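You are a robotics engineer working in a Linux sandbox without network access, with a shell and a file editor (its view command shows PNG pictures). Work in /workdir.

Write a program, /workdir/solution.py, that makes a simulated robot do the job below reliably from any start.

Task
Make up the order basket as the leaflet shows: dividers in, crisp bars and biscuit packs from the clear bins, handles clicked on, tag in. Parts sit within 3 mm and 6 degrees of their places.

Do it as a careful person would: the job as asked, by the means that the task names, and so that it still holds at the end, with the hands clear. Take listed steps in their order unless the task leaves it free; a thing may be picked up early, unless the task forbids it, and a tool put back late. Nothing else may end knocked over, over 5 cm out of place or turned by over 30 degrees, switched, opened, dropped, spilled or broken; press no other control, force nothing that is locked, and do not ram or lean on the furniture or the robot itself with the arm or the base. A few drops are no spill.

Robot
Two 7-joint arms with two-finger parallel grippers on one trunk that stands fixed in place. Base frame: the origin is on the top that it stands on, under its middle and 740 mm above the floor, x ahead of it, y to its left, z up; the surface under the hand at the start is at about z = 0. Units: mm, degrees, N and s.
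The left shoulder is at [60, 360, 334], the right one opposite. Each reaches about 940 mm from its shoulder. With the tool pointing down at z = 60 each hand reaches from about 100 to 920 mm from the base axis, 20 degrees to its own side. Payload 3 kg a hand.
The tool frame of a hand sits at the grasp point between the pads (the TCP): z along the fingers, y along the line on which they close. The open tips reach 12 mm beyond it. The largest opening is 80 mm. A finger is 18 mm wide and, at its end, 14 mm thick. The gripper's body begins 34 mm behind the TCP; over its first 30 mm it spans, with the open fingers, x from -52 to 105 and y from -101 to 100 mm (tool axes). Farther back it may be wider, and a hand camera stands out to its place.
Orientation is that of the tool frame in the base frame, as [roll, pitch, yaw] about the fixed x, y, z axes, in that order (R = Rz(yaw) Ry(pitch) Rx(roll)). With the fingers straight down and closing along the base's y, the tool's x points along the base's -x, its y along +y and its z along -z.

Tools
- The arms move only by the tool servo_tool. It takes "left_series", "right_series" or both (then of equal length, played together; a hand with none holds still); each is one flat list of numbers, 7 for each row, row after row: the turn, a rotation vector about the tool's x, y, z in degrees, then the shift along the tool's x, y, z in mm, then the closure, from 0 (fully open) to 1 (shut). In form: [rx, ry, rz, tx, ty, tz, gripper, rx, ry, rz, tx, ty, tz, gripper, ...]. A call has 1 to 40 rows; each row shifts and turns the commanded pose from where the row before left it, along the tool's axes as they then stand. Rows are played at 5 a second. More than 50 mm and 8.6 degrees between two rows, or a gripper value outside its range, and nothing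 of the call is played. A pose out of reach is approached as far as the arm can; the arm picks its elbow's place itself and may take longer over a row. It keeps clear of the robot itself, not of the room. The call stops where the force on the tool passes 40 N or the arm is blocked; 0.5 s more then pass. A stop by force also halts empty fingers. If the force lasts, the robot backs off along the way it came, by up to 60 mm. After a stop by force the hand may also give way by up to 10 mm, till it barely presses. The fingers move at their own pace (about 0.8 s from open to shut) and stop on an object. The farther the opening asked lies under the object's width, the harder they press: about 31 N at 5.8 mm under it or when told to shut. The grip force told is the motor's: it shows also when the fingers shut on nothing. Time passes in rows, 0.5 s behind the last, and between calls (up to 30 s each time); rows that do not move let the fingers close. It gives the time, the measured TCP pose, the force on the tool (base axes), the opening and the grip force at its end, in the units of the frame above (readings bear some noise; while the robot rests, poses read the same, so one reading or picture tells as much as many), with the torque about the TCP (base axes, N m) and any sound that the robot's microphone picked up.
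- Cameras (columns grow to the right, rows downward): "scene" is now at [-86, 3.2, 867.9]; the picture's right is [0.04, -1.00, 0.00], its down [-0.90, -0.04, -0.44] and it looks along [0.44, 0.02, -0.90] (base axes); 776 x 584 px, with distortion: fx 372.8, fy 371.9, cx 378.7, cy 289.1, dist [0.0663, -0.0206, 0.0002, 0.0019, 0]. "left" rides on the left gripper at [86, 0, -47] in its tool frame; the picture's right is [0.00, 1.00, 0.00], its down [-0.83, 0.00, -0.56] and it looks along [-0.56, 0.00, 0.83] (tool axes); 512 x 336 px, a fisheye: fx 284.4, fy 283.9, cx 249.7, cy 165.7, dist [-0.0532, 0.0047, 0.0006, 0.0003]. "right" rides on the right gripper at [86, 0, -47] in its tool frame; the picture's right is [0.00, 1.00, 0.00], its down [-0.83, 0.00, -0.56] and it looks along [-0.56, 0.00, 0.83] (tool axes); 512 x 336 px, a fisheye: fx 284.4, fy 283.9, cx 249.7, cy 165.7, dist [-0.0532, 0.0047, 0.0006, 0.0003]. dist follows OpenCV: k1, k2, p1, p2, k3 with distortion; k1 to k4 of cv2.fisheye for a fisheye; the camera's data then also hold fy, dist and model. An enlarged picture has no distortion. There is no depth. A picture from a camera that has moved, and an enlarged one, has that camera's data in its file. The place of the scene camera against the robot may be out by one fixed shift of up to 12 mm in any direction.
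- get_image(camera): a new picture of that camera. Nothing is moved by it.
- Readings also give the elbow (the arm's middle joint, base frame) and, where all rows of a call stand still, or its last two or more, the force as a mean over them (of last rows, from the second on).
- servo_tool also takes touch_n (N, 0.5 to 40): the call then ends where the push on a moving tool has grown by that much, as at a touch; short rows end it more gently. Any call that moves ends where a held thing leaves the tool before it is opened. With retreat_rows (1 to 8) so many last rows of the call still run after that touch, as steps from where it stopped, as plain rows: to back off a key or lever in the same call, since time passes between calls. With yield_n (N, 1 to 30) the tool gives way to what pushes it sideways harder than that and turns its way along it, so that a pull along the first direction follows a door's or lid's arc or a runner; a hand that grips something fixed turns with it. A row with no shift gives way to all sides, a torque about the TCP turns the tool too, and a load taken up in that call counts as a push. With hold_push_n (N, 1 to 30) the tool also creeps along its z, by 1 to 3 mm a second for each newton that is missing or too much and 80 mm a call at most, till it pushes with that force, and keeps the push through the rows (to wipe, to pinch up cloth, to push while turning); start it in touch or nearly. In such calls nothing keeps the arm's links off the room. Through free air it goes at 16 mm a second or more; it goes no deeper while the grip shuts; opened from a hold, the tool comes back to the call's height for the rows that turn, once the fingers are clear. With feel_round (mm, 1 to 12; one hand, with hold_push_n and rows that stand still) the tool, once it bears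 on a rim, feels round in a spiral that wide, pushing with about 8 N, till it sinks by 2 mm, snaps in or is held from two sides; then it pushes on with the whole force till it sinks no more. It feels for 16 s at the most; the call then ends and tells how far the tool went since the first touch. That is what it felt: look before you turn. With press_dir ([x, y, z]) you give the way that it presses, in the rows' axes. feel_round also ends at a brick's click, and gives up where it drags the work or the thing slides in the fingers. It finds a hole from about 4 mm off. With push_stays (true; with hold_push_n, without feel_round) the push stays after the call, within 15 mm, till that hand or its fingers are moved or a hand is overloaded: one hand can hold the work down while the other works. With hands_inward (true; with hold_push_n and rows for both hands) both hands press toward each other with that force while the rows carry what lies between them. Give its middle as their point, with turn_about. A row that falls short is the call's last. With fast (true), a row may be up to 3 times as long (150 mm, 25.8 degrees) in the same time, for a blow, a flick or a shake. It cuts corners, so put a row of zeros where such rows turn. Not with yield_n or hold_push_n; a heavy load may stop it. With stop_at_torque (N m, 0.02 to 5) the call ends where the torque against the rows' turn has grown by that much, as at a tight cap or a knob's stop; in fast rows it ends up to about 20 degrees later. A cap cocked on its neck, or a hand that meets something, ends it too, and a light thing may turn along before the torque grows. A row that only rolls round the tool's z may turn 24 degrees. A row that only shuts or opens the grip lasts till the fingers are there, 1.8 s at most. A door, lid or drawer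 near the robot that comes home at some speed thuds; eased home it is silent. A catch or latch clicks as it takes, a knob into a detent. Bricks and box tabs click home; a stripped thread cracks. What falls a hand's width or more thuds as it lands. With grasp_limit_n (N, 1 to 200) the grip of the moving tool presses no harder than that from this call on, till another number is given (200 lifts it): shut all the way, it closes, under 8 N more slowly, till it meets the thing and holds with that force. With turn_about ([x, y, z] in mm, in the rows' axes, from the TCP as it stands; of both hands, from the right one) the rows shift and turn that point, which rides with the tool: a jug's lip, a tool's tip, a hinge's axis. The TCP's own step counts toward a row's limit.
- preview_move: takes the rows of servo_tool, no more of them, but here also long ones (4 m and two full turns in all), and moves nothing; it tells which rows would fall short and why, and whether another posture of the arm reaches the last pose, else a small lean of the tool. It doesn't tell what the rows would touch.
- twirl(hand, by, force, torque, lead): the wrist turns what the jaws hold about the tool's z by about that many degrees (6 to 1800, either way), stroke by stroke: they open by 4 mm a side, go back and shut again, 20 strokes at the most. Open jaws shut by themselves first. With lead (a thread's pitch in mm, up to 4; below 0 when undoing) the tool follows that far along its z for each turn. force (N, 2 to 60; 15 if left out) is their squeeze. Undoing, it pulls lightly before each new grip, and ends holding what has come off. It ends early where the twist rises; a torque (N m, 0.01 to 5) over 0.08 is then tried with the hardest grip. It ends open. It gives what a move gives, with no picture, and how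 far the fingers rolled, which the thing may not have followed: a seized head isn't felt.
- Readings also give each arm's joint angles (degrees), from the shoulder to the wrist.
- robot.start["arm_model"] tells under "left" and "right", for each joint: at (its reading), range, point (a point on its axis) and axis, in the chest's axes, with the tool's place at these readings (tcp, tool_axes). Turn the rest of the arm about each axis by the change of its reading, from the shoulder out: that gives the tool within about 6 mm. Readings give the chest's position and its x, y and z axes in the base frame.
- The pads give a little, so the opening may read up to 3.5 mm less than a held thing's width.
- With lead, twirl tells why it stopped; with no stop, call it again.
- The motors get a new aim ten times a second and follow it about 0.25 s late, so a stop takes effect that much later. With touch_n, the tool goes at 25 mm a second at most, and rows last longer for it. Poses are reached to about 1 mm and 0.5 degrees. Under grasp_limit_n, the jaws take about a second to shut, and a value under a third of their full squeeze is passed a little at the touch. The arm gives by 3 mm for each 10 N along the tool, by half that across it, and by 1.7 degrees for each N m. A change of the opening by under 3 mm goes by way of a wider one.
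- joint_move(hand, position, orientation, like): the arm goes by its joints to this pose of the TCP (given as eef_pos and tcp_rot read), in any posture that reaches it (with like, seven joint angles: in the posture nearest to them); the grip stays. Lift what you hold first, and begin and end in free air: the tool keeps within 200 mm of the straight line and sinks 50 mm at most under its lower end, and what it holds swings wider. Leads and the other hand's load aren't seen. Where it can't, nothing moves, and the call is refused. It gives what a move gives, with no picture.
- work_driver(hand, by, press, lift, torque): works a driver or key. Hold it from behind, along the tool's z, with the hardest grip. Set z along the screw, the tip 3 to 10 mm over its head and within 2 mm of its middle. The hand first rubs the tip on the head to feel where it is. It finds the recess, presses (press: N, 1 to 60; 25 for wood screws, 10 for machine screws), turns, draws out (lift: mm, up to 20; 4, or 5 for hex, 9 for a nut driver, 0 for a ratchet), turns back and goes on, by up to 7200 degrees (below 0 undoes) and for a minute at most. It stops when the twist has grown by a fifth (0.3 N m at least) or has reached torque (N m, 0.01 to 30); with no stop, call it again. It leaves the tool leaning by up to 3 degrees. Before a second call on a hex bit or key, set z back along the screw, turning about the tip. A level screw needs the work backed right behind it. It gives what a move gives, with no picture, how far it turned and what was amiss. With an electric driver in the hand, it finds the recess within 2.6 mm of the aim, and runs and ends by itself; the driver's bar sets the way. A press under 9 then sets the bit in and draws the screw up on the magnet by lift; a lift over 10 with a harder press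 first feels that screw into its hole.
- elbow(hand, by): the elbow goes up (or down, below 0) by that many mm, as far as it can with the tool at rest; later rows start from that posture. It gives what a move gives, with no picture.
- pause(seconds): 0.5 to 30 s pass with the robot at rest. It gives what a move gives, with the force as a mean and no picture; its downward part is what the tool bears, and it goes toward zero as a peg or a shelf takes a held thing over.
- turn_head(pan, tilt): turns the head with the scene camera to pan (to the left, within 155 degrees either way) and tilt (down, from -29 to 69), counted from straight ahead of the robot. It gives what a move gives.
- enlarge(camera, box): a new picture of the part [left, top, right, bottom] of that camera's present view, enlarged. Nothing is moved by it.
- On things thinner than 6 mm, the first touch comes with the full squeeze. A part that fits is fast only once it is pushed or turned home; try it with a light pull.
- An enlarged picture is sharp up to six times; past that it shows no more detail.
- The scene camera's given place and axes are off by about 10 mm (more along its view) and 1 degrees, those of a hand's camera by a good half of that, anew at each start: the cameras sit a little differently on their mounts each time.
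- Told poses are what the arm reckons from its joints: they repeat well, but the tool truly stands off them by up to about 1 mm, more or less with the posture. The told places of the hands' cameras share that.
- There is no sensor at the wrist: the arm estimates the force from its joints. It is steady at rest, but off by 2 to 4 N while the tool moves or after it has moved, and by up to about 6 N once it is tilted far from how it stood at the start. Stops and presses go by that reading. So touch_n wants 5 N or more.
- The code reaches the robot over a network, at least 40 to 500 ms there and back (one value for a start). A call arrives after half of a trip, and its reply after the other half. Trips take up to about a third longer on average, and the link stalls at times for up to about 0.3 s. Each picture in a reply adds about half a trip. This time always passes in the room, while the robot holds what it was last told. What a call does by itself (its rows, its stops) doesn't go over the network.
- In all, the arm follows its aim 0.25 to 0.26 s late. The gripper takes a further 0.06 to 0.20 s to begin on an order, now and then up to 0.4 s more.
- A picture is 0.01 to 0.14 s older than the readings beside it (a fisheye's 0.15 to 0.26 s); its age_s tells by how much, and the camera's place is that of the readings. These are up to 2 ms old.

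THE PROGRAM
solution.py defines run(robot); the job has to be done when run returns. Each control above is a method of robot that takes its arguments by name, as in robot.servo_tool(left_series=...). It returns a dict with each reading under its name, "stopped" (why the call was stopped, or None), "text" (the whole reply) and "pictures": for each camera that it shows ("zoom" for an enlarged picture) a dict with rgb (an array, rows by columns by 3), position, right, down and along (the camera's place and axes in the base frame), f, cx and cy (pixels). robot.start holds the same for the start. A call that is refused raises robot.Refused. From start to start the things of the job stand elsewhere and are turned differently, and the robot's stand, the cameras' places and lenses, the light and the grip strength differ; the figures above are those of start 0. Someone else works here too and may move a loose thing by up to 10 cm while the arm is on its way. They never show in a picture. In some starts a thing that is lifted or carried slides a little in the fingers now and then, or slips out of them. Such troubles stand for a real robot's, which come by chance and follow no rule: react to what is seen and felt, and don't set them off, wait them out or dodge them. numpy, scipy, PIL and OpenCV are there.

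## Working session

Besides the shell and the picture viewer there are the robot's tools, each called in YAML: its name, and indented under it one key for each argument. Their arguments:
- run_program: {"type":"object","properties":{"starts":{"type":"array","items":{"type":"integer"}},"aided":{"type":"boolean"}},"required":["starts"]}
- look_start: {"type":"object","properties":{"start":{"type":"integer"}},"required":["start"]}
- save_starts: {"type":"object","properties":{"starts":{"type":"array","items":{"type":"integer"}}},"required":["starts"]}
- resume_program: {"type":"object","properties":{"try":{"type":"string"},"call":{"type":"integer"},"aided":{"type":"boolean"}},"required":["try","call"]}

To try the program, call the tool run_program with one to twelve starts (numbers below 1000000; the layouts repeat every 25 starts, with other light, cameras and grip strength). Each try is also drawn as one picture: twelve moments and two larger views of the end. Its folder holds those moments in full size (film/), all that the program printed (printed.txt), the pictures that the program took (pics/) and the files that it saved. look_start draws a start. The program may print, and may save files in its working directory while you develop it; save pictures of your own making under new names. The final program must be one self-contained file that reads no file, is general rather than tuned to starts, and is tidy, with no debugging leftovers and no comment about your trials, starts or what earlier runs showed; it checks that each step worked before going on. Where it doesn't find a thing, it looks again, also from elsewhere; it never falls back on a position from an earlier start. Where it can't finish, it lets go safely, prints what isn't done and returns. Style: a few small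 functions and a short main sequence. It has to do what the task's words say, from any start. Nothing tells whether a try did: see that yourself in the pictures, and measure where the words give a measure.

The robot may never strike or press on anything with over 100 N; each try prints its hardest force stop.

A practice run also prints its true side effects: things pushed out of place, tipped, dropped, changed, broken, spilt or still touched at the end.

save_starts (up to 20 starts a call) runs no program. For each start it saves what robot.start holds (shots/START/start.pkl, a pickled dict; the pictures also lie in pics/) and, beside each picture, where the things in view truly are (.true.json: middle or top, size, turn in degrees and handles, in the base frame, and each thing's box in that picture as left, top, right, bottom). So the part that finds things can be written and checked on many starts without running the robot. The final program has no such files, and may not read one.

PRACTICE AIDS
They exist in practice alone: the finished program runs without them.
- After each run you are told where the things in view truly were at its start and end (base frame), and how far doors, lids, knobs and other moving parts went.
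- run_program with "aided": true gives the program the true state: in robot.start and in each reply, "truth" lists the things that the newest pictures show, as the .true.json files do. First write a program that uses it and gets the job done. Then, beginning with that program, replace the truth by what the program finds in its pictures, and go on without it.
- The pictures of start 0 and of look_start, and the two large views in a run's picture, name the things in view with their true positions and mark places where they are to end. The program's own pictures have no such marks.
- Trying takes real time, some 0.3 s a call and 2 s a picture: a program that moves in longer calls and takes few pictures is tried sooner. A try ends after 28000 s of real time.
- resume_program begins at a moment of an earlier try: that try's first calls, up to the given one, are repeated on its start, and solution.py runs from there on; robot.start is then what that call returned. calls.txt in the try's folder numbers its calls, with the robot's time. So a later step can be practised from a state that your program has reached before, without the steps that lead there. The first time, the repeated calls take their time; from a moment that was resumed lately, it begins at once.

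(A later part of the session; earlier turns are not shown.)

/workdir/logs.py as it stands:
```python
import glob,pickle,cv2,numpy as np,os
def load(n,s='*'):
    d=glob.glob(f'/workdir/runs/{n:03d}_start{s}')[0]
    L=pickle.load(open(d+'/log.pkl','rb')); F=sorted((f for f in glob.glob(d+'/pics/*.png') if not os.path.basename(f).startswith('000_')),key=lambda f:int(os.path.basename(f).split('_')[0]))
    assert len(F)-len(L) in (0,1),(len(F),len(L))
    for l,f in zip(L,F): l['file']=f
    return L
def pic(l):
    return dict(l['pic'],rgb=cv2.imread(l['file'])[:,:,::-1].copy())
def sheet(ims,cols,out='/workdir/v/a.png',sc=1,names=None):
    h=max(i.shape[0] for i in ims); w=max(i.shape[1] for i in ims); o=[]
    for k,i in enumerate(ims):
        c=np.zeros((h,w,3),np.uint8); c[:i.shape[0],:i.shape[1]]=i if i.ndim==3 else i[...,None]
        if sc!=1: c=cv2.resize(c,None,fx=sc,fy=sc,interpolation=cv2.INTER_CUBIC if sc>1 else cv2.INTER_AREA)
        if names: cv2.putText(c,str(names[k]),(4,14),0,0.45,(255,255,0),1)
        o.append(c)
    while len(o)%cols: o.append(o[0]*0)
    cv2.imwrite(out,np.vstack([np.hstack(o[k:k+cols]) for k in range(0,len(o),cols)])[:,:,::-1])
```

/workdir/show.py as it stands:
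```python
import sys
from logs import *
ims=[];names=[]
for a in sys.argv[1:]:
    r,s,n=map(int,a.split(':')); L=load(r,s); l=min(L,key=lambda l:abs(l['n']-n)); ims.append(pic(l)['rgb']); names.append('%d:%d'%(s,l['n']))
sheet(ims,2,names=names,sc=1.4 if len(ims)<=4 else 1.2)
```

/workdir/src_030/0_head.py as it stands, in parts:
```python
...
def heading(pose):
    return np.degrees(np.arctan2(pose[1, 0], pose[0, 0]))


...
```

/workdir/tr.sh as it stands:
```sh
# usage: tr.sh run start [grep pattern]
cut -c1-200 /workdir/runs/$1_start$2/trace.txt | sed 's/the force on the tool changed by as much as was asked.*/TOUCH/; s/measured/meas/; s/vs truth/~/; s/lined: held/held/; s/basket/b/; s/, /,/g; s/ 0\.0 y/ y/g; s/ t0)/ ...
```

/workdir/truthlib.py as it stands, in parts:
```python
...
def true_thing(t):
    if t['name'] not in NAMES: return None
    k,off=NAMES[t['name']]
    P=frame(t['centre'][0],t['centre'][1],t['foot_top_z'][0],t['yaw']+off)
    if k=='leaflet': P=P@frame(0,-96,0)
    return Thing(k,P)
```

run_program:
  starts: [601,602,603,606,607,608,609,610,613,615,616,619]
  aided: true

```text
start 601: the program ran to its end; ended at 1387 s after 557 calls; force stops 0; side effects: none; picture: runs/032_start601/film.png
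truly, at the start (base frame, mm): small order basket middle [278.0, 114.0, 39.0], turned -90.0 degrees; basket divider middle [479.0, 251.0, 46.0], turned -86.0 degrees; basket divider middle [497.0, -18.0, 46.0], turned -86.0 degrees; pick-up tag middle [488.0, 116.0, 34.0], turned -86.0 degrees; crisp bar middle [395.0, 625.0, 14.0], turned -177.0 degrees; crisp bar middle [284.0, 500.0, 18.0], turned 105.0 degrees; crisp bar middle [586.0, 353.0, 14.0], turned -14.0 degrees; crisp bar middle [297.0, 402.0, 18.0], turned -92.0 degrees; milk biscuit pack middle [136.0, -6.0, 15.0], turned 90.0 degrees; milk biscuit pack middle [361.0, -189.0, 19.0], turned -93.0 degrees; peach biscuit pack middle [99.0, -198.0, 15.0], turned 16.0 degrees; peach biscuit pack middle [633.0, -299.0, 15.0], turned -92.0 degrees; clip-on handle middle [476.0, 460.0, 53.0], turned -1.0 degrees; clip-on handle middle [457.0, -255.0, 53.0], turned -2.0 degrees; leaflet middle [656.0, 38.0, 133.0], turned -94.0 degrees; left handle holder middle [476.0, 460.0, 10.0], turned -91.0 degrees
truly, at the end (base frame, mm): small order basket middle [284.0, 112.0, 39.0], turned -87.0 degrees; basket divider middle [281.0, 191.0, 42.0], turned -177.0 degrees; basket divider middle [288.0, 33.0, 42.0], turned 2.0 degrees; pick-up tag middle [365.0, 116.0, 92.0], turned -88.0 degrees; crisp bar middle [284.0, 93.0, 18.0], turned 92.0 degrees; crisp bar middle [286.0, 57.0, 18.0], turned -88.0 degrees; crisp bar middle [281.0, 168.0, 18.0], turned 91.0 degrees; crisp bar middle [283.0, 129.0, 18.0], turned -87.0 degrees; milk biscuit pack middle [312.0, 241.0, 19.0], turned 3.0 degrees; milk biscuit pack middle [244.0, 237.0, 19.0], turned -177.0 degrees; peach biscuit pack middle [254.0, -14.0,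 19.0], turned 3.0 degrees; peach biscuit pack middle [322.0, -13.0, 19.0], turned -177.0 degrees; clip-on handle middle [286.0, 56.0, 111.0], turned -87.0 degrees; clip-on handle middle [281.0, 168.0, 111.0], turned -87.0 degrees
Step 2: the arm was stopped: stopped in row 1 (right hand): the held thing left the tool; the commanded pose is now the measured one
Step 6: the bar is not where it was
Step 8: no milk was found within reach
The basket is made up.
Step score OK 2.5 mm 2 deg | d:0.9/0.3 b:0.3/1.3/1.7/0.9 m:1.5/0.8 p:2.1/2.5 h:0.2/0.6 t:0.2

start 602: the program ran to its end; ended at 981 s after 475 calls; force stops 0; side effects: none; picture: runs/032_start602/film.png
truly, at the start (base frame, mm): small order basket middle [320.0, -208.0, 39.0], turned -86.0 degrees; basket divider middle [483.0, -58.0, 46.0], turned -82.0 degrees; basket divider middle [523.0, -325.0, 46.0], turned -82.0 degrees; pick-up tag middle [503.0, -192.0, 34.0], turned -82.0 degrees; crisp bar middle [618.0, 131.0, 14.0], turned -7.0 degrees; crisp bar middle [269.0, 167.0, 18.0], turned -8.0 degrees; crisp bar middle [113.0, 66.0, 14.0], turned -143.0 degrees; crisp bar middle [317.0, 72.0, 18.0], turned -92.0 degrees; milk biscuit pack middle [303.0, -560.0, 19.0], turned -104.0 degrees; milk biscuit pack middle [355.0, -468.0, 19.0], turned -92.0 degrees; peach biscuit pack middle [96.0, -542.0, 15.0], turned 2.0 degrees; peach biscuit pack middle [376.0, -660.0, 15.0], turned 70.0 degrees; clip-on handle middle [451.0, 143.0, 53.0], turned -4.0 degrees; clip-on handle middle [500.0, -559.0, 53.0], turned -19.0 degrees; leaflet middle [674.0, -195.0, 133.0], turned -90.0 degrees; left handle holder middle [451.0, 143.0, 10.0], turned -94.0 degrees
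truly, at the end (base frame, mm): small order basket middle [317.0, -208.0, 39.0], turned -86.0 degrees; basket divider middle [312.0, -129.0, 42.0], turned 4.0 degrees; basket divider middle [323.0, -286.0, 42.0], turned -176.0 degrees; pick-up tag middle [398.0, -201.0, 92.0], turned -86.0 degrees; crisp bar middle [312.0, -152.0, 18.0], turned 94.0 degrees; crisp bar middle [319.0, -226.0, 18.0], turned 93.0 degrees; crisp bar middle [322.0, -262.0, 18.0], turned -85.0 degrees; crisp bar middle [317.0, -188.0, 18.0], turned -86.0 degrees; milk biscuit pack middle [274.0, -84.0, 19.0], turned 4.0 degrees; milk biscuit pack middle [343.0, -80.0, 19.0], turned 3.0 degrees; peach biscuit pack middle [291.0, -335.0, 19.0], turned -179.0 degrees; peach biscuit pack middle [360.0, -330.0, 19.0], turned -176.0 degrees; clip-on handle middle [313.0, -152.0, 111.0], turned 94.0 degrees; clip-on handle middle [321.0, -263.0, 111.0], turned -86.0 degrees
The basket is made up.
Step score OK 2.0 mm 3 deg | d:0.6/0.5 b:1.1/2.0/1.6/0.7 m:1.2/0.5 p:0.9/1.5 h:0.2/0.6 t:0.9

start 603: the program ran to its end; ended at 916 s after 468 calls; force stops 0; side effects: none; picture: runs/032_start603/film.png
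truly, at the start (base frame, mm): small order basket middle [322.0, -380.0, 39.0], turned -89.0 degrees; basket divider middle [454.0, -241.0, 46.0], turned -88.0 degrees; basket divider middle [462.0, -511.0, 46.0], turned -88.0 degrees; pick-up tag middle [458.0, -376.0, 34.0], turned -88.0 degrees; crisp bar middle [322.0, 47.0, 18.0], turned -92.0 degrees; crisp bar middle [154.0, -126.0, 14.0], turned -9.0 degrees; crisp bar middle [315.0, -67.0, 18.0], turned -92.0 degrees; crisp bar middle [312.0, -123.0, 18.0], turned -96.0 degrees; milk biscuit pack middle [146.0, -750.0, 15.0], turned -171.0 degrees; milk biscuit pack middle [182.0, -855.0, 15.0], turned -73.0 degrees; peach biscuit pack middle [344.0, -768.0, 19.0], turned -92.0 degrees; peach biscuit pack middle [94.0, -516.0, 15.0], turned -179.0 degrees; clip-on handle middle [494.0, -39.0, 53.0], turned -20.0 degrees; clip-on handle middle [543.0, -728.0, 53.0], turned 1.0 degrees; left handle holder middle [494.0, -39.0, 10.0], turned -110.0 degrees; low crisp bar bin middle [317.0, -38.0, 18.0], turned -94.0 degrees
truly, at the end (base frame, mm): small order basket middle [320.0, -379.0, 39.0], turned -90.0 degrees; basket divider middle [322.0, -457.0, 42.0], turned -180.0 degrees; basket divider middle [321.0, -301.0, 42.0], turned -180.0 degrees; pick-up tag middle [402.0, -379.0, 92.0], turned -90.0 degrees; crisp bar middle [323.0, -435.0, 18.0], turned -89.0 degrees; crisp bar middle [320.0, -360.0, 18.0], turned -87.0 degrees; crisp bar middle [321.0, -324.0, 18.0], turned 90.0 degrees; crisp bar middle [320.0, -398.0, 18.0], turned 89.0 degrees; milk biscuit pack middle [354.0, -253.0, 19.0], turned -1.0 degrees; milk biscuit pack middle [284.0, -253.0, 19.0], turned -1.0 degrees; peach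 biscuit pack middle [355.0, -504.0, 19.0], turned 180.0 degrees; peach biscuit pack middle [286.0, -506.0, 19.0], turned -178.0 degrees; clip-on handle middle [320.0, -323.0, 111.0], turned -90.0 degrees; clip-on handle middle [321.0, -435.0, 111.0], turned -90.0 degrees; decimal point tile middle [249.0, 811.0, 43.0], turned -90.0 degrees; number one tile middle [249.0, 877.0, 43.0], turned -90.0 degrees
The basket is made up.
Step score OK 2.4 mm 3 deg | d:1.3/1.6 b:1.4/2.4/0.5/0.5 m:0.1/2.0 p:0.9/1.2 h:0.2/0.4 t:0.6

start 606: the program ran to its end; ended at 1126 s after 526 calls; force stops 0; side effects: none; picture: runs/032_start606/film.png
truly, at the start (base frame, mm): small order basket middle [172.0, 61.0, 39.0], turned -93.0 degrees; basket divider middle [430.0, 231.0, 46.0], turned -91.0 degrees; basket divider middle [424.0, -39.0, 46.0], turned -91.0 degrees; pick-up tag middle [427.0, 96.0, 34.0], turned -91.0 degrees; crisp bar middle [241.0, 532.0, 18.0], turned -88.0 degrees; crisp bar middle [289.0, 385.0, 18.0], turned 176.0 degrees; crisp bar middle [324.0, 624.0, 14.0], turned 54.0 degrees; crisp bar middle [528.0, 416.0, 14.0], turned -135.0 degrees; milk biscuit pack middle [333.0, 44.0, 15.0], turned 175.0 degrees; milk biscuit pack middle [319.0, -179.0, 19.0], turned -4.0 degrees; peach biscuit pack middle [114.0, -207.0, 15.0], turned 118.0 degrees; peach biscuit pack middle [246.0, -356.0, 15.0], turned 66.0 degrees; clip-on handle middle [412.0, 440.0, 53.0], turned -13.0 degrees; clip-on handle middle [437.0, -245.0, 53.0], turned 15.0 degrees; left handle holder middle [412.0, 440.0, 10.0], turned -103.0 degrees; right handle holder middle [437.0, -245.0, 10.0], turned -75.0 degrees
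truly, at the end (base frame, mm): small order basket middle [180.0, 63.0, 39.0], turned -92.0 degrees; basket divider middle [177.0, -16.0, 42.0], turned -2.0 degrees; basket divider middle [183.0, 142.0, 42.0], turned -2.0 degrees; pick-up tag middle [261.0, 61.0, 92.0], turned -92.0 degrees; crisp bar middle [180.0, 83.0, 18.0], turned -92.0 degrees; crisp bar middle [179.0, 45.0, 18.0], turned 86.0 degrees; crisp bar middle [177.0, 7.0, 18.0], turned 87.0 degrees; crisp bar middle [181.0, 120.0, 18.0], turned -91.0 degrees; milk biscuit pack middle [218.0, 188.0, 19.0], turned -3.0 degrees; milk biscuit pack middle [149.0, 190.0, 19.0], turned 177.0 degrees; peach biscuit pack middle [140.0, -61.0, 19.0], turned -3.0 degrees; peach biscuit pack middle [210.0, -62.0, 19.0], turned 178.0 degrees; clip-on handle middle [178.0, 7.0, 111.0], turned 88.0 degrees; clip-on handle middle [182.0, 119.0, 111.0], turned 88.0 degrees
The basket is made up.
Step score OK 2.1 mm 2 deg | d:0.3/0.3 b:1.2/1.1/1.4/0.8 m:0.4/1.4 p:2.1/1.8 h:0.1/0.1 t:0.7

start 607: the program ran to its end; ended at 991 s after 510 calls; force stops 0; side effects: none; picture: runs/032_start607/film.png
truly, at the start (base frame, mm): small order basket middle [322.0, -36.0, 39.0], turned -89.0 degrees; basket divider middle [502.0, 75.0, 46.0], turned -97.0 degrees; basket divider middle [468.0, -193.0, 46.0], turned -97.0 degrees; pick-up tag middle [485.0, -59.0, 34.0], turned -97.0 degrees; crisp bar middle [345.0, 406.0, 18.0], turned -90.0 degrees; crisp bar middle [342.0, 350.0, 18.0], turned -93.0 degrees; crisp bar middle [340.0, 293.0, 18.0], turned -91.0 degrees; crisp bar middle [338.0, 236.0, 18.0], turned -94.0 degrees; milk biscuit pack middle [139.0, -190.0, 15.0], turned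 178.0 degrees; milk biscuit pack middle [302.0, -378.0, 19.0], turned 45.0 degrees; peach biscuit pack middle [324.0, -527.0, 15.0], turned -106.0 degrees; peach biscuit pack middle [604.0, -394.0, 15.0], turned 23.0 degrees; clip-on handle middle [529.0, 316.0, 53.0], turned 2.0 degrees; clip-on handle middle [446.0, -389.0, 53.0], turned 0.0 degrees; left handle holder middle [529.0, 316.0, 10.0], turned -88.0 degrees; leaflet middle [661.0, -55.0, 133.0], turned -92.0 degrees
truly, at the end (base frame, mm): small order basket middle [320.0, -38.0, 39.0], turned -89.0 degrees; basket divider middle [321.0, -116.0, 42.0], turned 1.0 degrees; basket divider middle [319.0, 41.0, 42.0], turned 0.0 degrees; pick-up tag middle [401.0, -37.0, 92.0], turned -89.0 degrees; crisp bar middle [320.0, -55.0, 18.0], turned 90.0 degrees; crisp bar middle [319.0, 18.0, 18.0], turned -90.0 degrees; crisp bar middle [320.0, -95.0, 18.0], turned 90.0 degrees; crisp bar middle [319.0, -19.0, 18.0], turned -90.0 degrees; milk biscuit pack middle [352.0, 89.0, 19.0], turned -180.0 degrees; milk biscuit pack middle [283.0, 87.0, 19.0], turned -179.0 degrees; peach biscuit pack middle [286.0, -165.0, 19.0], turned 1.0 degrees; peach biscuit pack middle [356.0, -164.0, 19.0], turned 1.0 degrees; clip-on handle middle [319.0, 18.0, 111.0], turned -89.0 degrees; clip-on handle middle [320.0, -94.0, 111.0], turned 91.0 degrees
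The basket is made up.
Step score OK 1.8 mm 1 deg | d:0.2/1.0 b:0.2/1.0/0.6/1.8 m:0.6/1.2 p:0.6/1.7 h:0.1/0.6 t:0.2

start 608: the program ran to its end; ended at 1062 s after 470 calls; force stops 0; side effects: none; picture: runs/032_start608/film.png
truly, at the start (base frame, mm): small order basket middle [330.0, -193.0, 39.0], turned -88.0 degrees; basket divider middle [479.0, -57.0, 46.0], turned -81.0 degrees; basket divider middle [519.0, -324.0, 46.0], turned -81.0 degrees; pick-up tag middle [499.0, -190.0, 34.0], turned -81.0 degrees; crisp bar middle [386.0, 308.0, 14.0], turned 100.0 degrees; crisp bar middle [315.0, 179.0, 18.0], turned -91.0 degrees; crisp bar middle [130.0, -83.0, 14.0], turned 24.0 degrees; crisp bar middle [315.0, 65.0, 18.0], turned -92.0 degrees; milk biscuit pack middle [263.0, -478.0, 19.0], turned -100.0 degrees; milk biscuit pack middle [84.0, -201.0, 15.0], turned 109.0 degrees; peach biscuit pack middle [245.0, -560.0, 19.0], turned -104.0 degrees; peach biscuit pack middle [352.0, -533.0, 19.0], turned -17.0 degrees; clip-on handle middle [538.0, 155.0, 53.0], turned -5.0 degrees; clip-on handle middle [505.0, -532.0, 53.0], turned -1.0 degrees; leaflet middle [674.0, -195.0, 133.0], turned -90.0 degrees; left handle holder middle [538.0, 155.0, 10.0], turned -95.0 degrees
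truly, at the end (base frame, mm): small order basket middle [327.0, -193.0, 39.0], turned -88.0 degrees; basket divider middle [324.0, -114.0, 42.0], turned 2.0 degrees; basket divider middle [331.0, -271.0, 42.0], turned -177.0 degrees; pick-up tag middle [409.0, -190.0, 92.0], turned -88.0 degrees; crisp bar middle [329.0, -248.0, 18.0], turned -87.0 degrees; crisp bar middle [324.0, -137.0, 18.0], turned -89.0 degrees; crisp bar middle [326.0, -174.0, 18.0], turned 91.0 degrees; crisp bar middle [327.0, -212.0, 18.0], turned 92.0 degrees; milk biscuit pack middle [355.0, -64.0, 19.0], turned 1.0 degrees; milk biscuit pack middle [288.0, -67.0, 19.0], turned 3.0 degrees; peach biscuit pack middle [367.0, -316.0, 19.0], turned 3.0 degrees; peach biscuit pack middle [298.0, -319.0, 19.0], turned 1.0 degrees; clip-on handle middle [325.0, -137.0, 111.0], turned 92.0 degrees; clip-on handle middle [330.0, -249.0, 111.0], turned 92.0 degrees
The basket is made up.
Step score OK 2.2 mm 1 deg | d:0.2/1.1 b:1.1/1.3/0.6/1.1 m:2.2/1.5 p:1.7/1.3 h:0.1/0.5 t:0.8

start 609: the program ran to its end; ended at 1095 s after 478 calls; force stops 0; side effects: none; picture: runs/032_start609/film.png
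truly, at the start (base frame, mm): small order basket middle [344.0, -195.0, 39.0], turned -96.0 degrees; basket divider middle [494.0, -59.0, 46.0], turned -90.0 degrees; basket divider middle [493.0, -329.0, 46.0], turned -90.0 degrees; pick-up tag middle [493.0, -194.0, 34.0], turned -90.0 degrees; crisp bar middle [326.0, 243.0, 18.0], turned -93.0 degrees; crisp bar middle [97.0, -150.0, 14.0], turned 176.0 degrees; crisp bar middle [317.0, 129.0, 18.0], turned -93.0 degrees; crisp bar middle [312.0, 72.0, 18.0], turned -97.0 degrees; milk biscuit pack middle [329.0, -676.0, 15.0], turned 160.0 degrees; milk biscuit pack middle [553.0, -594.0, 15.0], turned 169.0 degrees; peach biscuit pack middle [355.0, -552.0, 19.0], turned -88.0 degrees; clip-on handle middle [511.0, 132.0, 53.0], turned -2.0 degrees; clip-on handle middle [464.0, -579.0, 53.0], turned -10.0 degrees; leaflet middle [656.0, -230.0, 133.0], turned -87.0 degrees; right handle holder middle [464.0, -579.0, 10.0], turned -100.0 degrees; divider holder middle [493.0, -194.0, 10.0], turned -90.0 degrees
truly, at the end (base frame, mm): small order basket middle [338.0, -192.0, 39.0], turned -96.0 degrees; basket divider middle [346.0, -114.0, 42.0], turned -6.0 degrees; basket divider middle [330.0, -271.0, 42.0], turned 174.0 degrees; pick-up tag middle [418.0, -200.0, 92.0], turned -96.0 degrees; crisp bar middle [336.0, -210.0, 18.0], turned -95.0 degrees; crisp bar middle [341.0, -172.0, 18.0], turned -96.0 degrees; crisp bar middle [344.0, -136.0, 18.0], turned 83.0 degrees; crisp bar middle [332.0, -247.0, 18.0], turned -96.0 degrees; milk biscuit pack middle [385.0, -71.0, 19.0], turned -7.0 degrees; milk biscuit pack middle [317.0, -63.0, 19.0], turned 175.0 degrees; peach biscuit pack middle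 [292.0, -312.0, 19.0], turned 174.0 degrees; peach biscuit pack middle [359.0, -320.0, 19.0], turned -7.0 degrees; clip-on handle middle [332.0, -248.0, 111.0], turned 84.0 degrees; clip-on handle middle [344.0, -136.0, 111.0], turned 84.0 degrees
The basket is made up.
Step score OK 2.0 mm 1 deg | d:0.6/0.5 b:0.2/0.9/1.7/0.6 m:0.8/0.2 p:0.9/2.0 h:0.3/0.4 t:0.6

start 610: the program ran to its end; ended at 1026 s after 513 calls; force stops 0; side effects: none; picture: runs/032_start610/film.png
truly, at the start (base frame, mm): small order basket middle [310.0, 112.0, 39.0], turned -85.0 degrees; basket divider middle [516.0, 249.0, 46.0], turned -93.0 degrees; basket divider middle [501.0, -20.0, 46.0], turned -93.0 degrees; pick-up tag middle [509.0, 115.0, 34.0], turned -93.0 degrees; crisp bar middle [376.0, 620.0, 14.0], turned -102.0 degrees; crisp bar middle [331.0, 500.0, 18.0], turned -95.0 degrees; crisp bar middle [330.0, 384.0, 18.0], turned 107.0 degrees; crisp bar middle [601.0, 459.0, 14.0], turned 30.0 degrees; milk biscuit pack middle [326.0, -239.0, 19.0], turned -77.0 degrees; milk biscuit pack middle [574.0, -187.0, 15.0], turned -158.0 degrees; peach biscuit pack middle [221.0, -331.0, 15.0], turned -96.0 degrees; peach biscuit pack middle [104.0, -176.0, 15.0], turned -19.0 degrees; clip-on handle middle [461.0, 459.0, 53.0], turned 0.0 degrees; clip-on handle middle [456.0, -256.0, 53.0], turned 1.0 degrees; leaflet middle [659.0, 101.0, 133.0], turned -90.0 degrees; left handle holder middle [461.0, 459.0, 10.0], turned -90.0 degrees
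truly, at the end (base frame, mm): small order basket middle [307.0, 111.0, 39.0], turned -85.0 degrees; basket divider middle [300.0, 189.0, 42.0], turned -175.0 degrees; basket divider middle [315.0, 33.0, 42.0], turned -175.0 degrees; pick-up tag middle [388.0, 118.0, 92.0], turned -85.0 degrees; crisp bar middle [309.0, 92.0, 18.0], turned -85.0 degrees; crisp bar middle [311.0, 56.0, 18.0], turned 94.0 degrees; crisp bar middle [307.0, 129.0, 18.0], turned 95.0 degrees; crisp bar middle [302.0, 166.0, 18.0], turned 94.0 degrees; milk biscuit pack middle [262.0, 233.0, 19.0], turned -175.0 degrees; milk biscuit pack middle [330.0, 239.0, 19.0], turned -175.0 degrees; peach biscuit pack middle [284.0, -16.0, 19.0], turned 5.0 degrees; peach biscuit pack middle [351.0, -12.0, 19.0], turned 5.0 degrees; clip-on handle middle [312.0, 55.0, 111.0], turned -85.0 degrees; clip-on handle middle [302.0, 167.0, 111.0], turned -85.0 degrees
Step 11: the arm was stopped: out of reach
The basket is made up.
Step score OK 1.7 mm 1 deg | d:0.7/1.1 b:1.0/1.5/1.7/0.4 m:0.6/0.4 p:1.3/1.6 h:0.3/0.2 t:0.3

start 613: the program ran to its end; ended at 2029 s after 914 calls; force stops 3, the hardest at 40 N; side effects: none; picture: runs/032_start613/film.png
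truly, at the start (base frame, mm): small order basket middle [269.0, -394.0, 39.0], turned -107.0 degrees; basket divider middle [471.0, -264.0, 46.0], turned -87.0 degrees; basket divider middle [486.0, -534.0, 46.0], turned -87.0 degrees; pick-up tag middle [479.0, -399.0, 34.0], turned -87.0 degrees; crisp bar middle [320.0, 47.0, 18.0], turned -87.0 degrees; crisp bar middle [321.0, -10.0, 18.0], turned -90.0 degrees; crisp bar middle [115.0, -52.0, 14.0], turned -30.0 degrees; crisp bar middle [323.0, -124.0, 18.0], turned -91.0 degrees; milk biscuit pack middle [326.0, -662.0, 19.0], turned -128.0 degrees; milk biscuit pack middle [538.0, -751.0, 15.0], turned 136.0 degrees; peach biscuit pack middle [338.0, -854.0, 15.0], turned 60.0 degrees; peach biscuit pack middle [74.0, -619.0, 15.0], turned -21.0 degrees; clip-on handle middle [521.0, -25.0, 53.0], turned 7.0 degrees; clip-on handle middle [451.0, -727.0, 53.0], turned 1.0 degrees; left handle holder middle [521.0, -25.0, 10.0], turned -83.0 degrees; divider holder middle [479.0, -399.0, 10.0], turned -87.0 degrees
truly, at the end (base frame, mm): small order basket middle [274.0, -394.0, 39.0], turned -110.0 degrees; basket divider middle [301.0, -319.0, 42.0], turned 159.0 degrees; basket divider middle [246.0, -468.0, 42.0], turned -21.0 degrees; pick-up tag middle [478.0, -399.0, 34.0], turned -87.0 degrees; crisp bar middle [294.0, -337.0, 46.0], turned -109.0 degrees; crisp bar middle [292.0, -340.0, 18.0], turned 69.0 degrees; crisp bar middle [249.0, -435.0, 46.0], turned -108.0 degrees; crisp bar middle [246.0, -442.0, 18.0], turned -111.0 degrees; milk biscuit pack middle [326.0, -662.0, 19.0], turned -128.0 degrees; milk biscuit pack middle [538.0, -751.0, 15.0], turned 136.0 degrees; peach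 biscuit pack middle [338.0, -854.0, 15.0], turned 60.0 degrees; peach biscuit pack middle [74.0, -619.0, 15.0], turned -21.0 degrees; clip-on handle middle [521.0, -25.0, 53.0], turned 7.0 degrees; clip-on handle middle [451.0, -727.0, 53.0], turned 1.0 degrees; decimal point tile middle [249.0, 811.0, 43.0], turned -90.0 degrees; number one tile middle [249.0, 877.0, 43.0], turned -90.0 degrees
mit at 40 N (the readings are from after the stop); the
Step 5: no bar was found within reach
Step 5: no bar was found within reach
Step 5: no bar was found within reach
Step 5: no bar was found within reach
Step 5: no bar was found within reach
Step 5: no bar was found within reach
Step 5: no bar was found within reach
Step 5: no bar was found within reach
Step 5: no bar was found within reach
Step 5: no bar was found within reach
Step 5: no bar was found within reach
Step 5: no bar was found within reach
Not done: bar, bar, bar, bar, milk, milk, peach, peach, handle, handle, tag
Step score BAD 400.1 mm 72 deg | d:0.8/0.8 b:1.6/9.8/38.2/37.2 m:375.4/400.1 p:211.2/172.0 h:394.2/347.2 t:142.4

start 615: the program ran to its end; ended at 1068 s after 486 calls; force stops 0; side effects: none; picture: runs/032_start615/film.png
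truly, at the start (base frame, mm): small order basket middle [270.0, -545.0, 39.0], turned -90.0 degrees; basket divider middle [419.0, -419.0, 46.0], turned -82.0 degrees; basket divider middle [457.0, -686.0, 46.0], turned -82.0 degrees; pick-up tag middle [438.0, -552.0, 34.0], turned -82.0 degrees; crisp bar middle [292.0, -92.0, 18.0], turned -94.0 degrees; crisp bar middle [286.0, -149.0, 18.0], turned -97.0 degrees; crisp bar middle [372.0, -39.0, 14.0], turned -94.0 degrees; crisp bar middle [274.0, -262.0, 18.0], turned -98.0 degrees; milk biscuit pack middle [292.0, -807.0, 19.0], turned 87.0 degrees; milk biscuit pack middle [-3.0, -626.0, 15.0], turned -85.0 degrees; peach biscuit pack middle [309.0, -1011.0, 15.0], turned 59.0 degrees; peach biscuit pack middle [305.0, -902.0, 19.0], turned -88.0 degrees; clip-on handle middle [454.0, -186.0, 53.0], turned -10.0 degrees; clip-on handle middle [504.0, -889.0, 53.0], turned 29.0 degrees; name board middle [425.0, 135.0, 44.0], turned -90.0 degrees; left handle holder middle [454.0, -186.0, 10.0], turned -100.0 degrees
truly, at the end (base frame, mm): small order basket middle [267.0, -545.0, 39.0], turned -90.0 degrees; basket divider middle [268.0, -467.0, 42.0], turned 0.0 degrees; basket divider middle [268.0, -623.0, 42.0], turned -180.0 degrees; pick-up tag middle [348.0, -544.0, 92.0], turned -90.0 degrees; crisp bar middle [268.0, -601.0, 18.0], turned 90.0 degrees; crisp bar middle [268.0, -489.0, 18.0], turned -90.0 degrees; crisp bar middle [267.0, -526.0, 18.0], turned 89.0 degrees; crisp bar middle [267.0, -563.0, 18.0], turned -90.0 degrees; milk biscuit pack middle [233.0, -418.0, 19.0], turned 179.0 degrees; milk biscuit pack middle [302.0, -420.0, 19.0], turned 2.0 degrees; peach biscuit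 pack middle [301.0, -671.0, 19.0], turned -1.0 degrees; peach biscuit pack middle [234.0, -671.0, 19.0], turned 179.0 degrees; clip-on handle middle [268.0, -601.0, 111.0], turned 90.0 degrees; clip-on handle middle [267.0, -489.0, 111.0], turned -90.0 degrees; number one tile middle [199.0, 727.0, 43.0], turned -90.0 degrees; decimal point tile middle [199.0, 661.0, 43.0], turned -90.0 degrees
Step 8: the arm was stopped: out of reach
The basket is made up.
Step score OK 1.7 mm 2 deg | d:1.5/1.0 b:1.0/0.5/0.3/0.8 m:1.7/1.1 p:0.8/0.2 h:0.1/0.5 t:0.7

start 616: the program ran to its end; ended at 1267 s after 570 calls; force stops 0; side effects: none; picture: runs/032_start616/film.png
truly, at the start (base frame, mm): small order basket middle [279.0, -339.0, 39.0], turned -92.0 degrees; basket divider middle [471.0, -213.0, 46.0], turned -100.0 degrees; basket divider middle [424.0, -478.0, 46.0], turned -100.0 degrees; pick-up tag middle [448.0, -345.0, 34.0], turned -100.0 degrees; crisp bar middle [350.0, 152.0, 14.0], turned 80.0 degrees; crisp bar middle [265.0, 29.0, 18.0], turned -91.0 degrees; crisp bar middle [265.0, -28.0, 18.0], turned -88.0 degrees; crisp bar middle [37.0, -164.0, 14.0], turned 13.0 degrees; milk biscuit pack middle [64.0, -692.0, 15.0], turned 132.0 degrees; milk biscuit pack middle [288.0, -661.0, 19.0], turned -57.0 degrees; peach biscuit pack middle [5.0, -510.0, 15.0], turned -101.0 degrees; peach biscuit pack middle [256.0, -768.0, 19.0], turned -80.0 degrees; clip-on handle middle [494.0, -8.0, 53.0], turned -30.0 degrees; clip-on handle middle [467.0, -712.0, 53.0], turned -27.0 degrees; left handle holder middle [494.0, -8.0, 10.0], turned -120.0 degrees; leaflet middle [624.0, -345.0, 133.0], turned -90.0 degrees
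truly, at the end (base frame, mm): small order basket middle [281.0, -345.0, 39.0], turned -94.0 degrees; basket divider middle [277.0, -425.0, 42.0], turned -4.0 degrees; basket divider middle [286.0, -267.0, 42.0], turned 176.0 degrees; pick-up tag middle [361.0, -350.0, 92.0], turned -94.0 degrees; crisp bar middle [284.0, -290.0, 18.0], turned -93.0 degrees; crisp bar middle [279.0, -400.0, 18.0], turned 87.0 degrees; crisp bar middle [282.0, -325.0, 18.0], turned 87.0 degrees; crisp bar middle [280.0, -364.0, 18.0], turned -93.0 degrees; milk biscuit pack middle [322.0, -221.0, 19.0], turned -3.0 degrees; milk biscuit pack middle [255.0, -217.0, 19.0], turned 176.0 degrees; peach biscuit pack middle [238.0, -470.0, 19.0], turned -5.0 degrees; peach biscuit pack middle [307.0, -473.0, 19.0], turned 176.0 degrees; clip-on handle middle [285.0, -290.0, 111.0], turned -94.0 degrees; clip-on handle middle [278.0, -401.0, 111.0], turned -94.0 degrees; decimal point tile middle [199.0, 861.0, 43.0], turned -90.0 degrees; number one tile middle [199.0, 927.0, 43.0], turned -90.0 degrees
The basket is made up.
Step score OK 1.9 mm 4 deg | d:0.7/1.3 b:1.2/1.9/1.5/0.1 m:1.3/0.4 p:0.1/1.7 h:0.8/0.4 t:1.1

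start 619: the program ran to its end; ended at 892 s after 462 calls; force stops 0; side effects: none; picture: runs/032_start619/film.png
truly, at the start (base frame, mm): small order basket middle [352.0, -506.0, 39.0], turned -92.0 degrees; basket divider middle [514.0, -374.0, 46.0], turned -93.0 degrees; basket divider middle [499.0, -644.0, 46.0], turned -93.0 degrees; pick-up tag middle [506.0, -509.0, 34.0], turned -93.0 degrees; crisp bar middle [600.0, -169.0, 14.0], turned -24.0 degrees; crisp bar middle [335.0, -144.0, 18.0], turned 102.0 degrees; crisp bar middle [185.0, -128.0, 14.0], turned 13.0 degrees; crisp bar middle [337.0, -225.0, 18.0], turned -95.0 degrees; milk biscuit pack middle [117.0, -589.0, 15.0], turned 54.0 degrees; milk biscuit pack middle [355.0, -768.0, 19.0], turned -92.0 degrees; peach biscuit pack middle [69.0, -775.0, 15.0], turned -4.0 degrees; peach biscuit pack middle [127.0, -929.0, 15.0], turned 141.0 degrees; clip-on handle middle [465.0, -150.0, 53.0], turned 0.0 degrees; clip-on handle middle [506.0, -862.0, 53.0], turned 25.0 degrees; left handle holder middle [465.0, -150.0, 10.0], turned -90.0 degrees; name board middle [475.0, 185.0, 44.0], turned -90.0 degrees
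truly, at the end (base frame, mm): small order basket middle [348.0, -504.0, 39.0], turned -93.0 degrees; basket divider middle [345.0, -584.0, 42.0], turned 177.0 degrees; basket divider middle [352.0, -425.0, 42.0], turned -3.0 degrees; pick-up tag middle [430.0, -509.0, 92.0], turned -93.0 degrees; crisp bar middle [350.0, -486.0, 18.0], turned -92.0 degrees; crisp bar middle [345.0, -560.0, 18.0], turned -93.0 degrees; crisp bar middle [351.0, -448.0, 18.0], turned -92.0 degrees; crisp bar middle [348.0, -523.0, 18.0], turned 87.0 degrees; milk biscuit pack middle [389.0, -379.0, 19.0], turned -2.0 degrees; milk biscuit pack middle [321.0, -377.0, 19.0], turned 1.0 degrees; peach biscuit pack middle [378.0, -632.0, 19.0], turned -1.0 degrees; peach biscuit pack middle [307.0, -629.0, 19.0], turned 178.0 degrees; clip-on handle middle [346.0, -560.0, 111.0], turned 88.0 degrees; clip-on handle middle [351.0, -448.0, 111.0], turned 87.0 degrees; number one tile middle [249.0, 777.0, 43.0], turned -90.0 degrees
The basket is made up.
Step score OK 2.0 mm 4 deg | d:0.3/1.2 b:0.1/0.6/1.0/0.6 m:1.0/0.6 p:2.0/1.3 h:0.2/0.5 t:1.2
```

```bash
cd /workdir; sh tr.sh 032 613 | awk '/PICK bar/{c++} c>=1' | grep -v "bin \[" | head -64 | cut -c1-200
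```

```text
[90 t=181] PICK bar [322.3,-10.3] right cost 13.6 [45.0,27.0] 15 30 (180,0,0)
[94 t=218]   seen (0.4 0.9 -2.0 y-0.3)
[100 t=229]   picked 29.6
[103 t=235]   held 0.39/0.76/0.54 (-0.4 -1.4 -0.9 y-1.5 t30) slid [1.7,-0.1,1.1] pitch 0.8 b 0.81/0.83/0.76 (0.4 -0.0 y0.3) fall 28 tilt 30 cam 0/-1
Step 3: the bar is not in its place
[121 t=274] PICK bar [320.4,49.4] right cost 15.7 [45.0,30.0] 30 30 (0,0,0)
[125 t=309]   seen (-0.4 1.2 -2.0 y0.1)
[131 t=320]   picked 29.6
[134 t=324]   held 0.30/0.94/0.91 (-0.6 0.6 -1.2 y-1.6 t30) slid [0.3,-0.4,1.7] pitch -1.4 b 0.98/0.74/0.71 (2.9 -11.8 y2.3) fall 24 tilt 30 cam 180/-1
Step 3: the bar is not in its place
Step 3: the bar is not in its place
Step 3: the bar is not in its place
[187 t=463]   drawn r [-275.0,-23.0] yaw 106 lean 0 dz 1.8
[187 t=463] ROOM bar [322.4,-122.6] cost 16.6 to [322.8,-96.6]
[187 t=463] PICK bar [322.8,-96.6] right cost 13.4 [45.0,27.0] 15 30 (180,0,0)
[191 t=482]   seen (0.9 -1.2 -2.0 y0.1)
[197 t=493]   picked 29.6
[200 t=497]   held 0.43/0.82/0.77 (0.3 0.3 0.3 y-0.0 t30) slid [-0.2,0.1,2.0] pitch 0.3 b 0.48/0.61/0.40 (2.9 -11.8 y2.3) fall 28 tilt 30 cam 0/-1
Step 4: the bar is not in its place
[228 t=580]   drawn r [-313.0,-234.0] yaw 68 lean 0 dz -1.9
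[228 t=580] ROOM bar [115.0,-54.8] cost 16.8 to [155.1,-35.7]
[228 t=580] PICK bar [155.1,-35.7] right cost 15.8 [45.0,27.0] -15 30 (180,0,0)
[232 t=596]   seen (-2.5 1.3 2.0 y0.2)
[238 t=608]   picked 29.4
   REFUSED joint_move {'hand': '','position': [492.5,-311.4,270.9],'orientation': [136.8,11.8,126.0],'like': [30.6,-20.7,-14.9,156.3,100.4,1.2,-36.1]} from [43.3,-12.6,-0.5,147.0,52.5
   REFUSED joint_move {'hand': '','position': [271.1,-454.8,195.0],'orientation': [180.0,-15.0,-16.7],'like': [15.9,-28.8,-27.4,165.4,148.9,-28.9,32.4]} from [29.4,-20.6,-14.0,156.3,1
   REFUSED joint_move {'hand': '','position': [401.6,-434.1,228.8],'orientation': [150.1,-17.4,58.9],'like': [22.6,-24.7,-20.7,160.9,124.9,-13.6,-2.2]} from [29.4,-20.6,-14.0,156.3,10
[248 t=622]   low hover 195.0 slant 9.6 [16.0,-29.0,-27.0,166.0,149.0,-29.0,33.0]
[249 t=622]   held 0.91/0.57/0.54 (-3.4 -0.1 1.9 y-0.7 t30) slid [0.0,-0.0,0.1] pitch 0.0 b 0.43/0.67/0.51 (2.9 -11.8 y2.3) fall 6 tilt 30 cam 180/-1
Step 4: the bar does not go in
   [254 servo_tool t=631] {'right hand out of reach,approached as far as the arm can': 'row 4 (row 4: joint 5,6 at its end (1 is at the shoulder); short by 4.0 mm and 0.0 degrees)'}
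[256 t=634]   low hover 195.0 slant 9.6 [16.0,-29.0,-27.0,166.0,148.0,-29.0,34.0]
[257 t=634]   held 0.92/0.72/0.28 (-3.9 0.1 -0.3 y-0.1 t20) slid [-1.1,-0.2,4.3] pitch -7.2 b 0.82/0.57/0.38 (2.3 -9.9 y2.3) fall 26 tilt 30 cam 180/-1
[263 t=644]   meas bar False 0.92/0.16/0.16 [-0.0,0.0,0.0] yaw 0.0 ~ (6.7 -1.9 y0.3) b 0.92/0.87/0.80 (0.2 -0.3 y0.3)
[268 t=653]   meas bar True 1.00/0.46/0.35 [0.2,10.8,0.0] yaw -0.4 ~ (6.4 9.2 y-0.2) b 0.84/0.86/0.80 (0.0 -0.7 y0.3)
[273 t=665]   low hover 122.0 slant 0.0 [55.0,10.0,-82.0,155.0,-156.0,-25.0,-48.0]
[278 t=673]   drawn r [38.0,34.0] yaw 110 lean 0 dz 27.8
[279 t=673]   meas bar True 0.81/0.45/0.44 [-2.0,1.9,0.0] yaw 3.2 ~ (6.6 -1.8 y3.8) b 0.62/0.97/0.96 (1.1 0.1 y-0.4)
[282 t=680]   low hover 122.0 slant 0.1 [52.0,11.0,-81.0,154.0,-154.0,-26.0,-55.0]
[287 t=688]   drawn r [45.0,31.0] yaw 113 lean 0 dz 27.9
[288 t=688]   meas bar True 0.86/0.44/0.40 [-10.2,1.9,0.0] yaw 1.4 ~ (-0.5 -1.1 y2.0) b 0.58/0.97/0.96 (1.1 0.3 y-0.4)
[291 t=695]   low hover 122.0 slant 0.1 [56.0,11.0,-86.0,156.0,-155.0,-25.0,-73.0]
[296 t=703]   drawn r [46.0,24.0] yaw 131 lean 0 dz 28.1
[297 t=703]   meas bar True 0.98/0.44/0.38 [-7.0,-4.9,-0.0] yaw 1.5 ~ (1.3 -7.3 -0.0 y2.1) b 0.41/0.97/0.95 (1.1 0.2 y-0.4)
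[302 t=715]   low hover 122.9 slant 9.4 [-31.0,1.0,-12.0,158.0,-152.0,-23.0,-110.0]
   [303 servo_tool t=716] {'stopped': 'stopped in row 2 (right hand): the force on the tool passed its limit at 40 N (the readings are from after the stop)'}
Step 4: the arm was stopped: stopped in row 2 (right hand): the force on the tool passed its limit at 40 N (the readings are from after the stop); the commanded pose is now the meas one
   [304 servo_tool t=718] {'right hand out of reach,approached as far as the arm can': 'row 6 (row 6: joint 5,6 at its end (1 is at the shoulder); short by 5.0 mm and 0.0 degrees)'}
[305 t=718]   meas bar True 0.90/0.52/0.51 [-23.4,-0.9,0.1] yaw 2.6 ~ (-14.5 -1.6 0.1 y3.3) b 0.55/0.93/0.88 (1.3 0.1 y-0.3)
[308 t=723]   low hover 123.0 slant 9.3 [-25.0,-1.0,-18.0,161.0,-153.0,-22.0,-110.0]
   [309 servo_tool t=725] {'stopped': 'stopped in row 2 (right hand): the force on the tool passed its limit at 40 N (the readings are from after the stop)'}
Step 4: the arm was stopped: stopped in row 2 (right hand): the force on the tool passed its limit at 40 N (the readings are from after the stop); the commanded pose is now the meas one
   [310 servo_tool t=727] {'right hand out of reach,approached as far as the arm can': 'row 6 (row 6: joint 5,6 at its end (1 is at the shoulder); short by 6.0 mm and 0.0 degrees)'}
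[311 t=727]   meas bar True 0.91/0.56/0.53 [-21.3,-3.6,0.2] yaw 2.1 ~ (-12.7 -5.2 0.2 y2.8) b 0.53/0.95/0.92 (1.1 -0.4 y-0.3)
[318 t=742]   low hover 123.1 slant 9.2 [-68.0,6.0,62.0,158.0,154.0,-29.0,-203.0]
   [319 servo_tool t=744] {'stopped': 'stopped in row 2 (right hand): the force on the tool passed its limit at 40 N (the readings are from after the stop)'}
Step 4: the arm was stopped: stopped in row 2 (right hand): the force on the tool passed its limit at 40 N (the readings are from after the stop); the commanded pose is now the meas one
   [320 servo_tool t=746] {'right hand out of reach,approached as far as the arm can': 'row 4 (row 4: joint 6,7 at its end (1 is at the shoulder); short by 13.0 mm and 0.0 degrees)'}
[366 t=821] stock ['right'] pos(261,202)0.37 boa(475,288)0.06 bas(274,-394)0.00 lea(550,-459)0.52 han(451,-726)2.49 han(522,-25)2.26 pea(73,-617)3.88 pea(338,-853)1.77 mil(327,-662)2.94 mil(535,-751)1
Step 5: no bar was found within reach
[416 t=928] stock ['right'] pos(261,202)0.37 boa(475,288)0.06 bas(273,-393)0.00 lea(548,-460)0.37 han(451,-727)3.95 han(522,-26)3.53 pea(73,-618)4.56 pea(336,-854)2.59 mil(328,-660)3.86 mil(537,-751)2
Step 5: no bar was found within reach
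[465 t=1032] stock ['right'] pos(261,202)0.37 boa(475,288)0.06 bas(273,-395)0.00 lea(552,-458)0.23 han(449,-728)5.41 han(521,-27)4.53 pea(74,-617)5.55 pea(341,-852)3.54 mil(328,-660)4.43 mil(538,-751)
Step 5: no bar was found within reach
```

```bash
cd /workdir && python3 - <<'EOF'
from vlib import *
L=load(32,613)
print([(l['n'],l['tag'][:22]) for l in L if 100<l['n']<200])
for l in L:
    if 100<l['n']<130:
        B=[true_thing(t).pose for t in l['truth'] if 'order basket' in t['name']]
        mine=[p for k,p in l['extra']['things'] if k=='basket'][0]
        if B: print(l['n'],B[0][:2,3],heading(B[0]),mine[:2,3],round(heading(mine),1),[( (inv(B[0])@[*t['centre'],1])[:3].round(1).tolist(),t['yaw'],t['tilt']) for t in l['truth'] if t['name']=='crisp bar' and t['centre'][1]<-250])
EOF
rm -f v/a.png; python3 show.py 32:613:103 32:613:109 32:613:111 32:613:113 32:613:115 32:613:134; sed -n 103,110p runs/032_start613/calls.txt | cut -c1-260
```

```text
[(103, 'line_up<put<complete'), (109, 'locate<settle<complete'), (112, 'look_at<view_of<<genex'), (117, 'look_at<view_of<<genex'), (120, 'look_at<view_of<<genex'), (125, 'look_before_pick<pick<'), (134, 'line_up<put<complete'), (140, 'locate<settle<complete'), (143, 'look_at<view_of<<genex'), (148, 'look_at<view_of<<genex'), (151, 'look_at<view_of<<genex'), (153, 'locate<settle<complete'), (156, 'look_at<view_of<<genex'), (161, 'look_at<view_of<<genex'), (164, 'look_at<view_of<<genex'), (166, 'locate<settle<complete'), (169, 'look_at<view_of<<genex'), (174, 'look_at<view_of<<genex'), (177, 'look_at<view_of<<genex'), (182, 'draw<make_room<choose'), (191, 'look_before_pick<pick<')]
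103 [ 266. -392.] -107.0 [ 265.45 -391.81] -106.8 [([-60.2, 121.7, 235.0], 74.0, 30)]
109 [ 278. -393.] -109.0 [ 265.85 -392.38] -106.7 [([-57.2, -5.9, 18.0], 71.0, 0)]
112 [ 278. -393.] -109.0 [ 265.85 -392.38] -106.7 [([-57.2, -5.9, 18.0], 71.0, 0)]
117 [ 278. -393.] -109.0 [ 265.85 -392.38] -106.7 [([-57.2, -5.9, 18.0], 71.0, 0)]
120 [ 278. -393.] -109.0 [ 265.85 -392.38] -106.7 [([-57.2, -5.9, 18.0], 71.0, 0)]
125 [ 278. -393.] -109.0 [ 265.85 -392.38] -106.7 [([-57.2, -5.9, 18.0], 71.0, 0)]
103 235.3 s get_image
104 237.5 s servo_tool
105 241.3 s servo_tool
106 243.0 s servo_tool
107 244.9 s servo_tool
108 246.9 s servo_tool
109 247.1 s get_image
110 249.9 s joint_move
```

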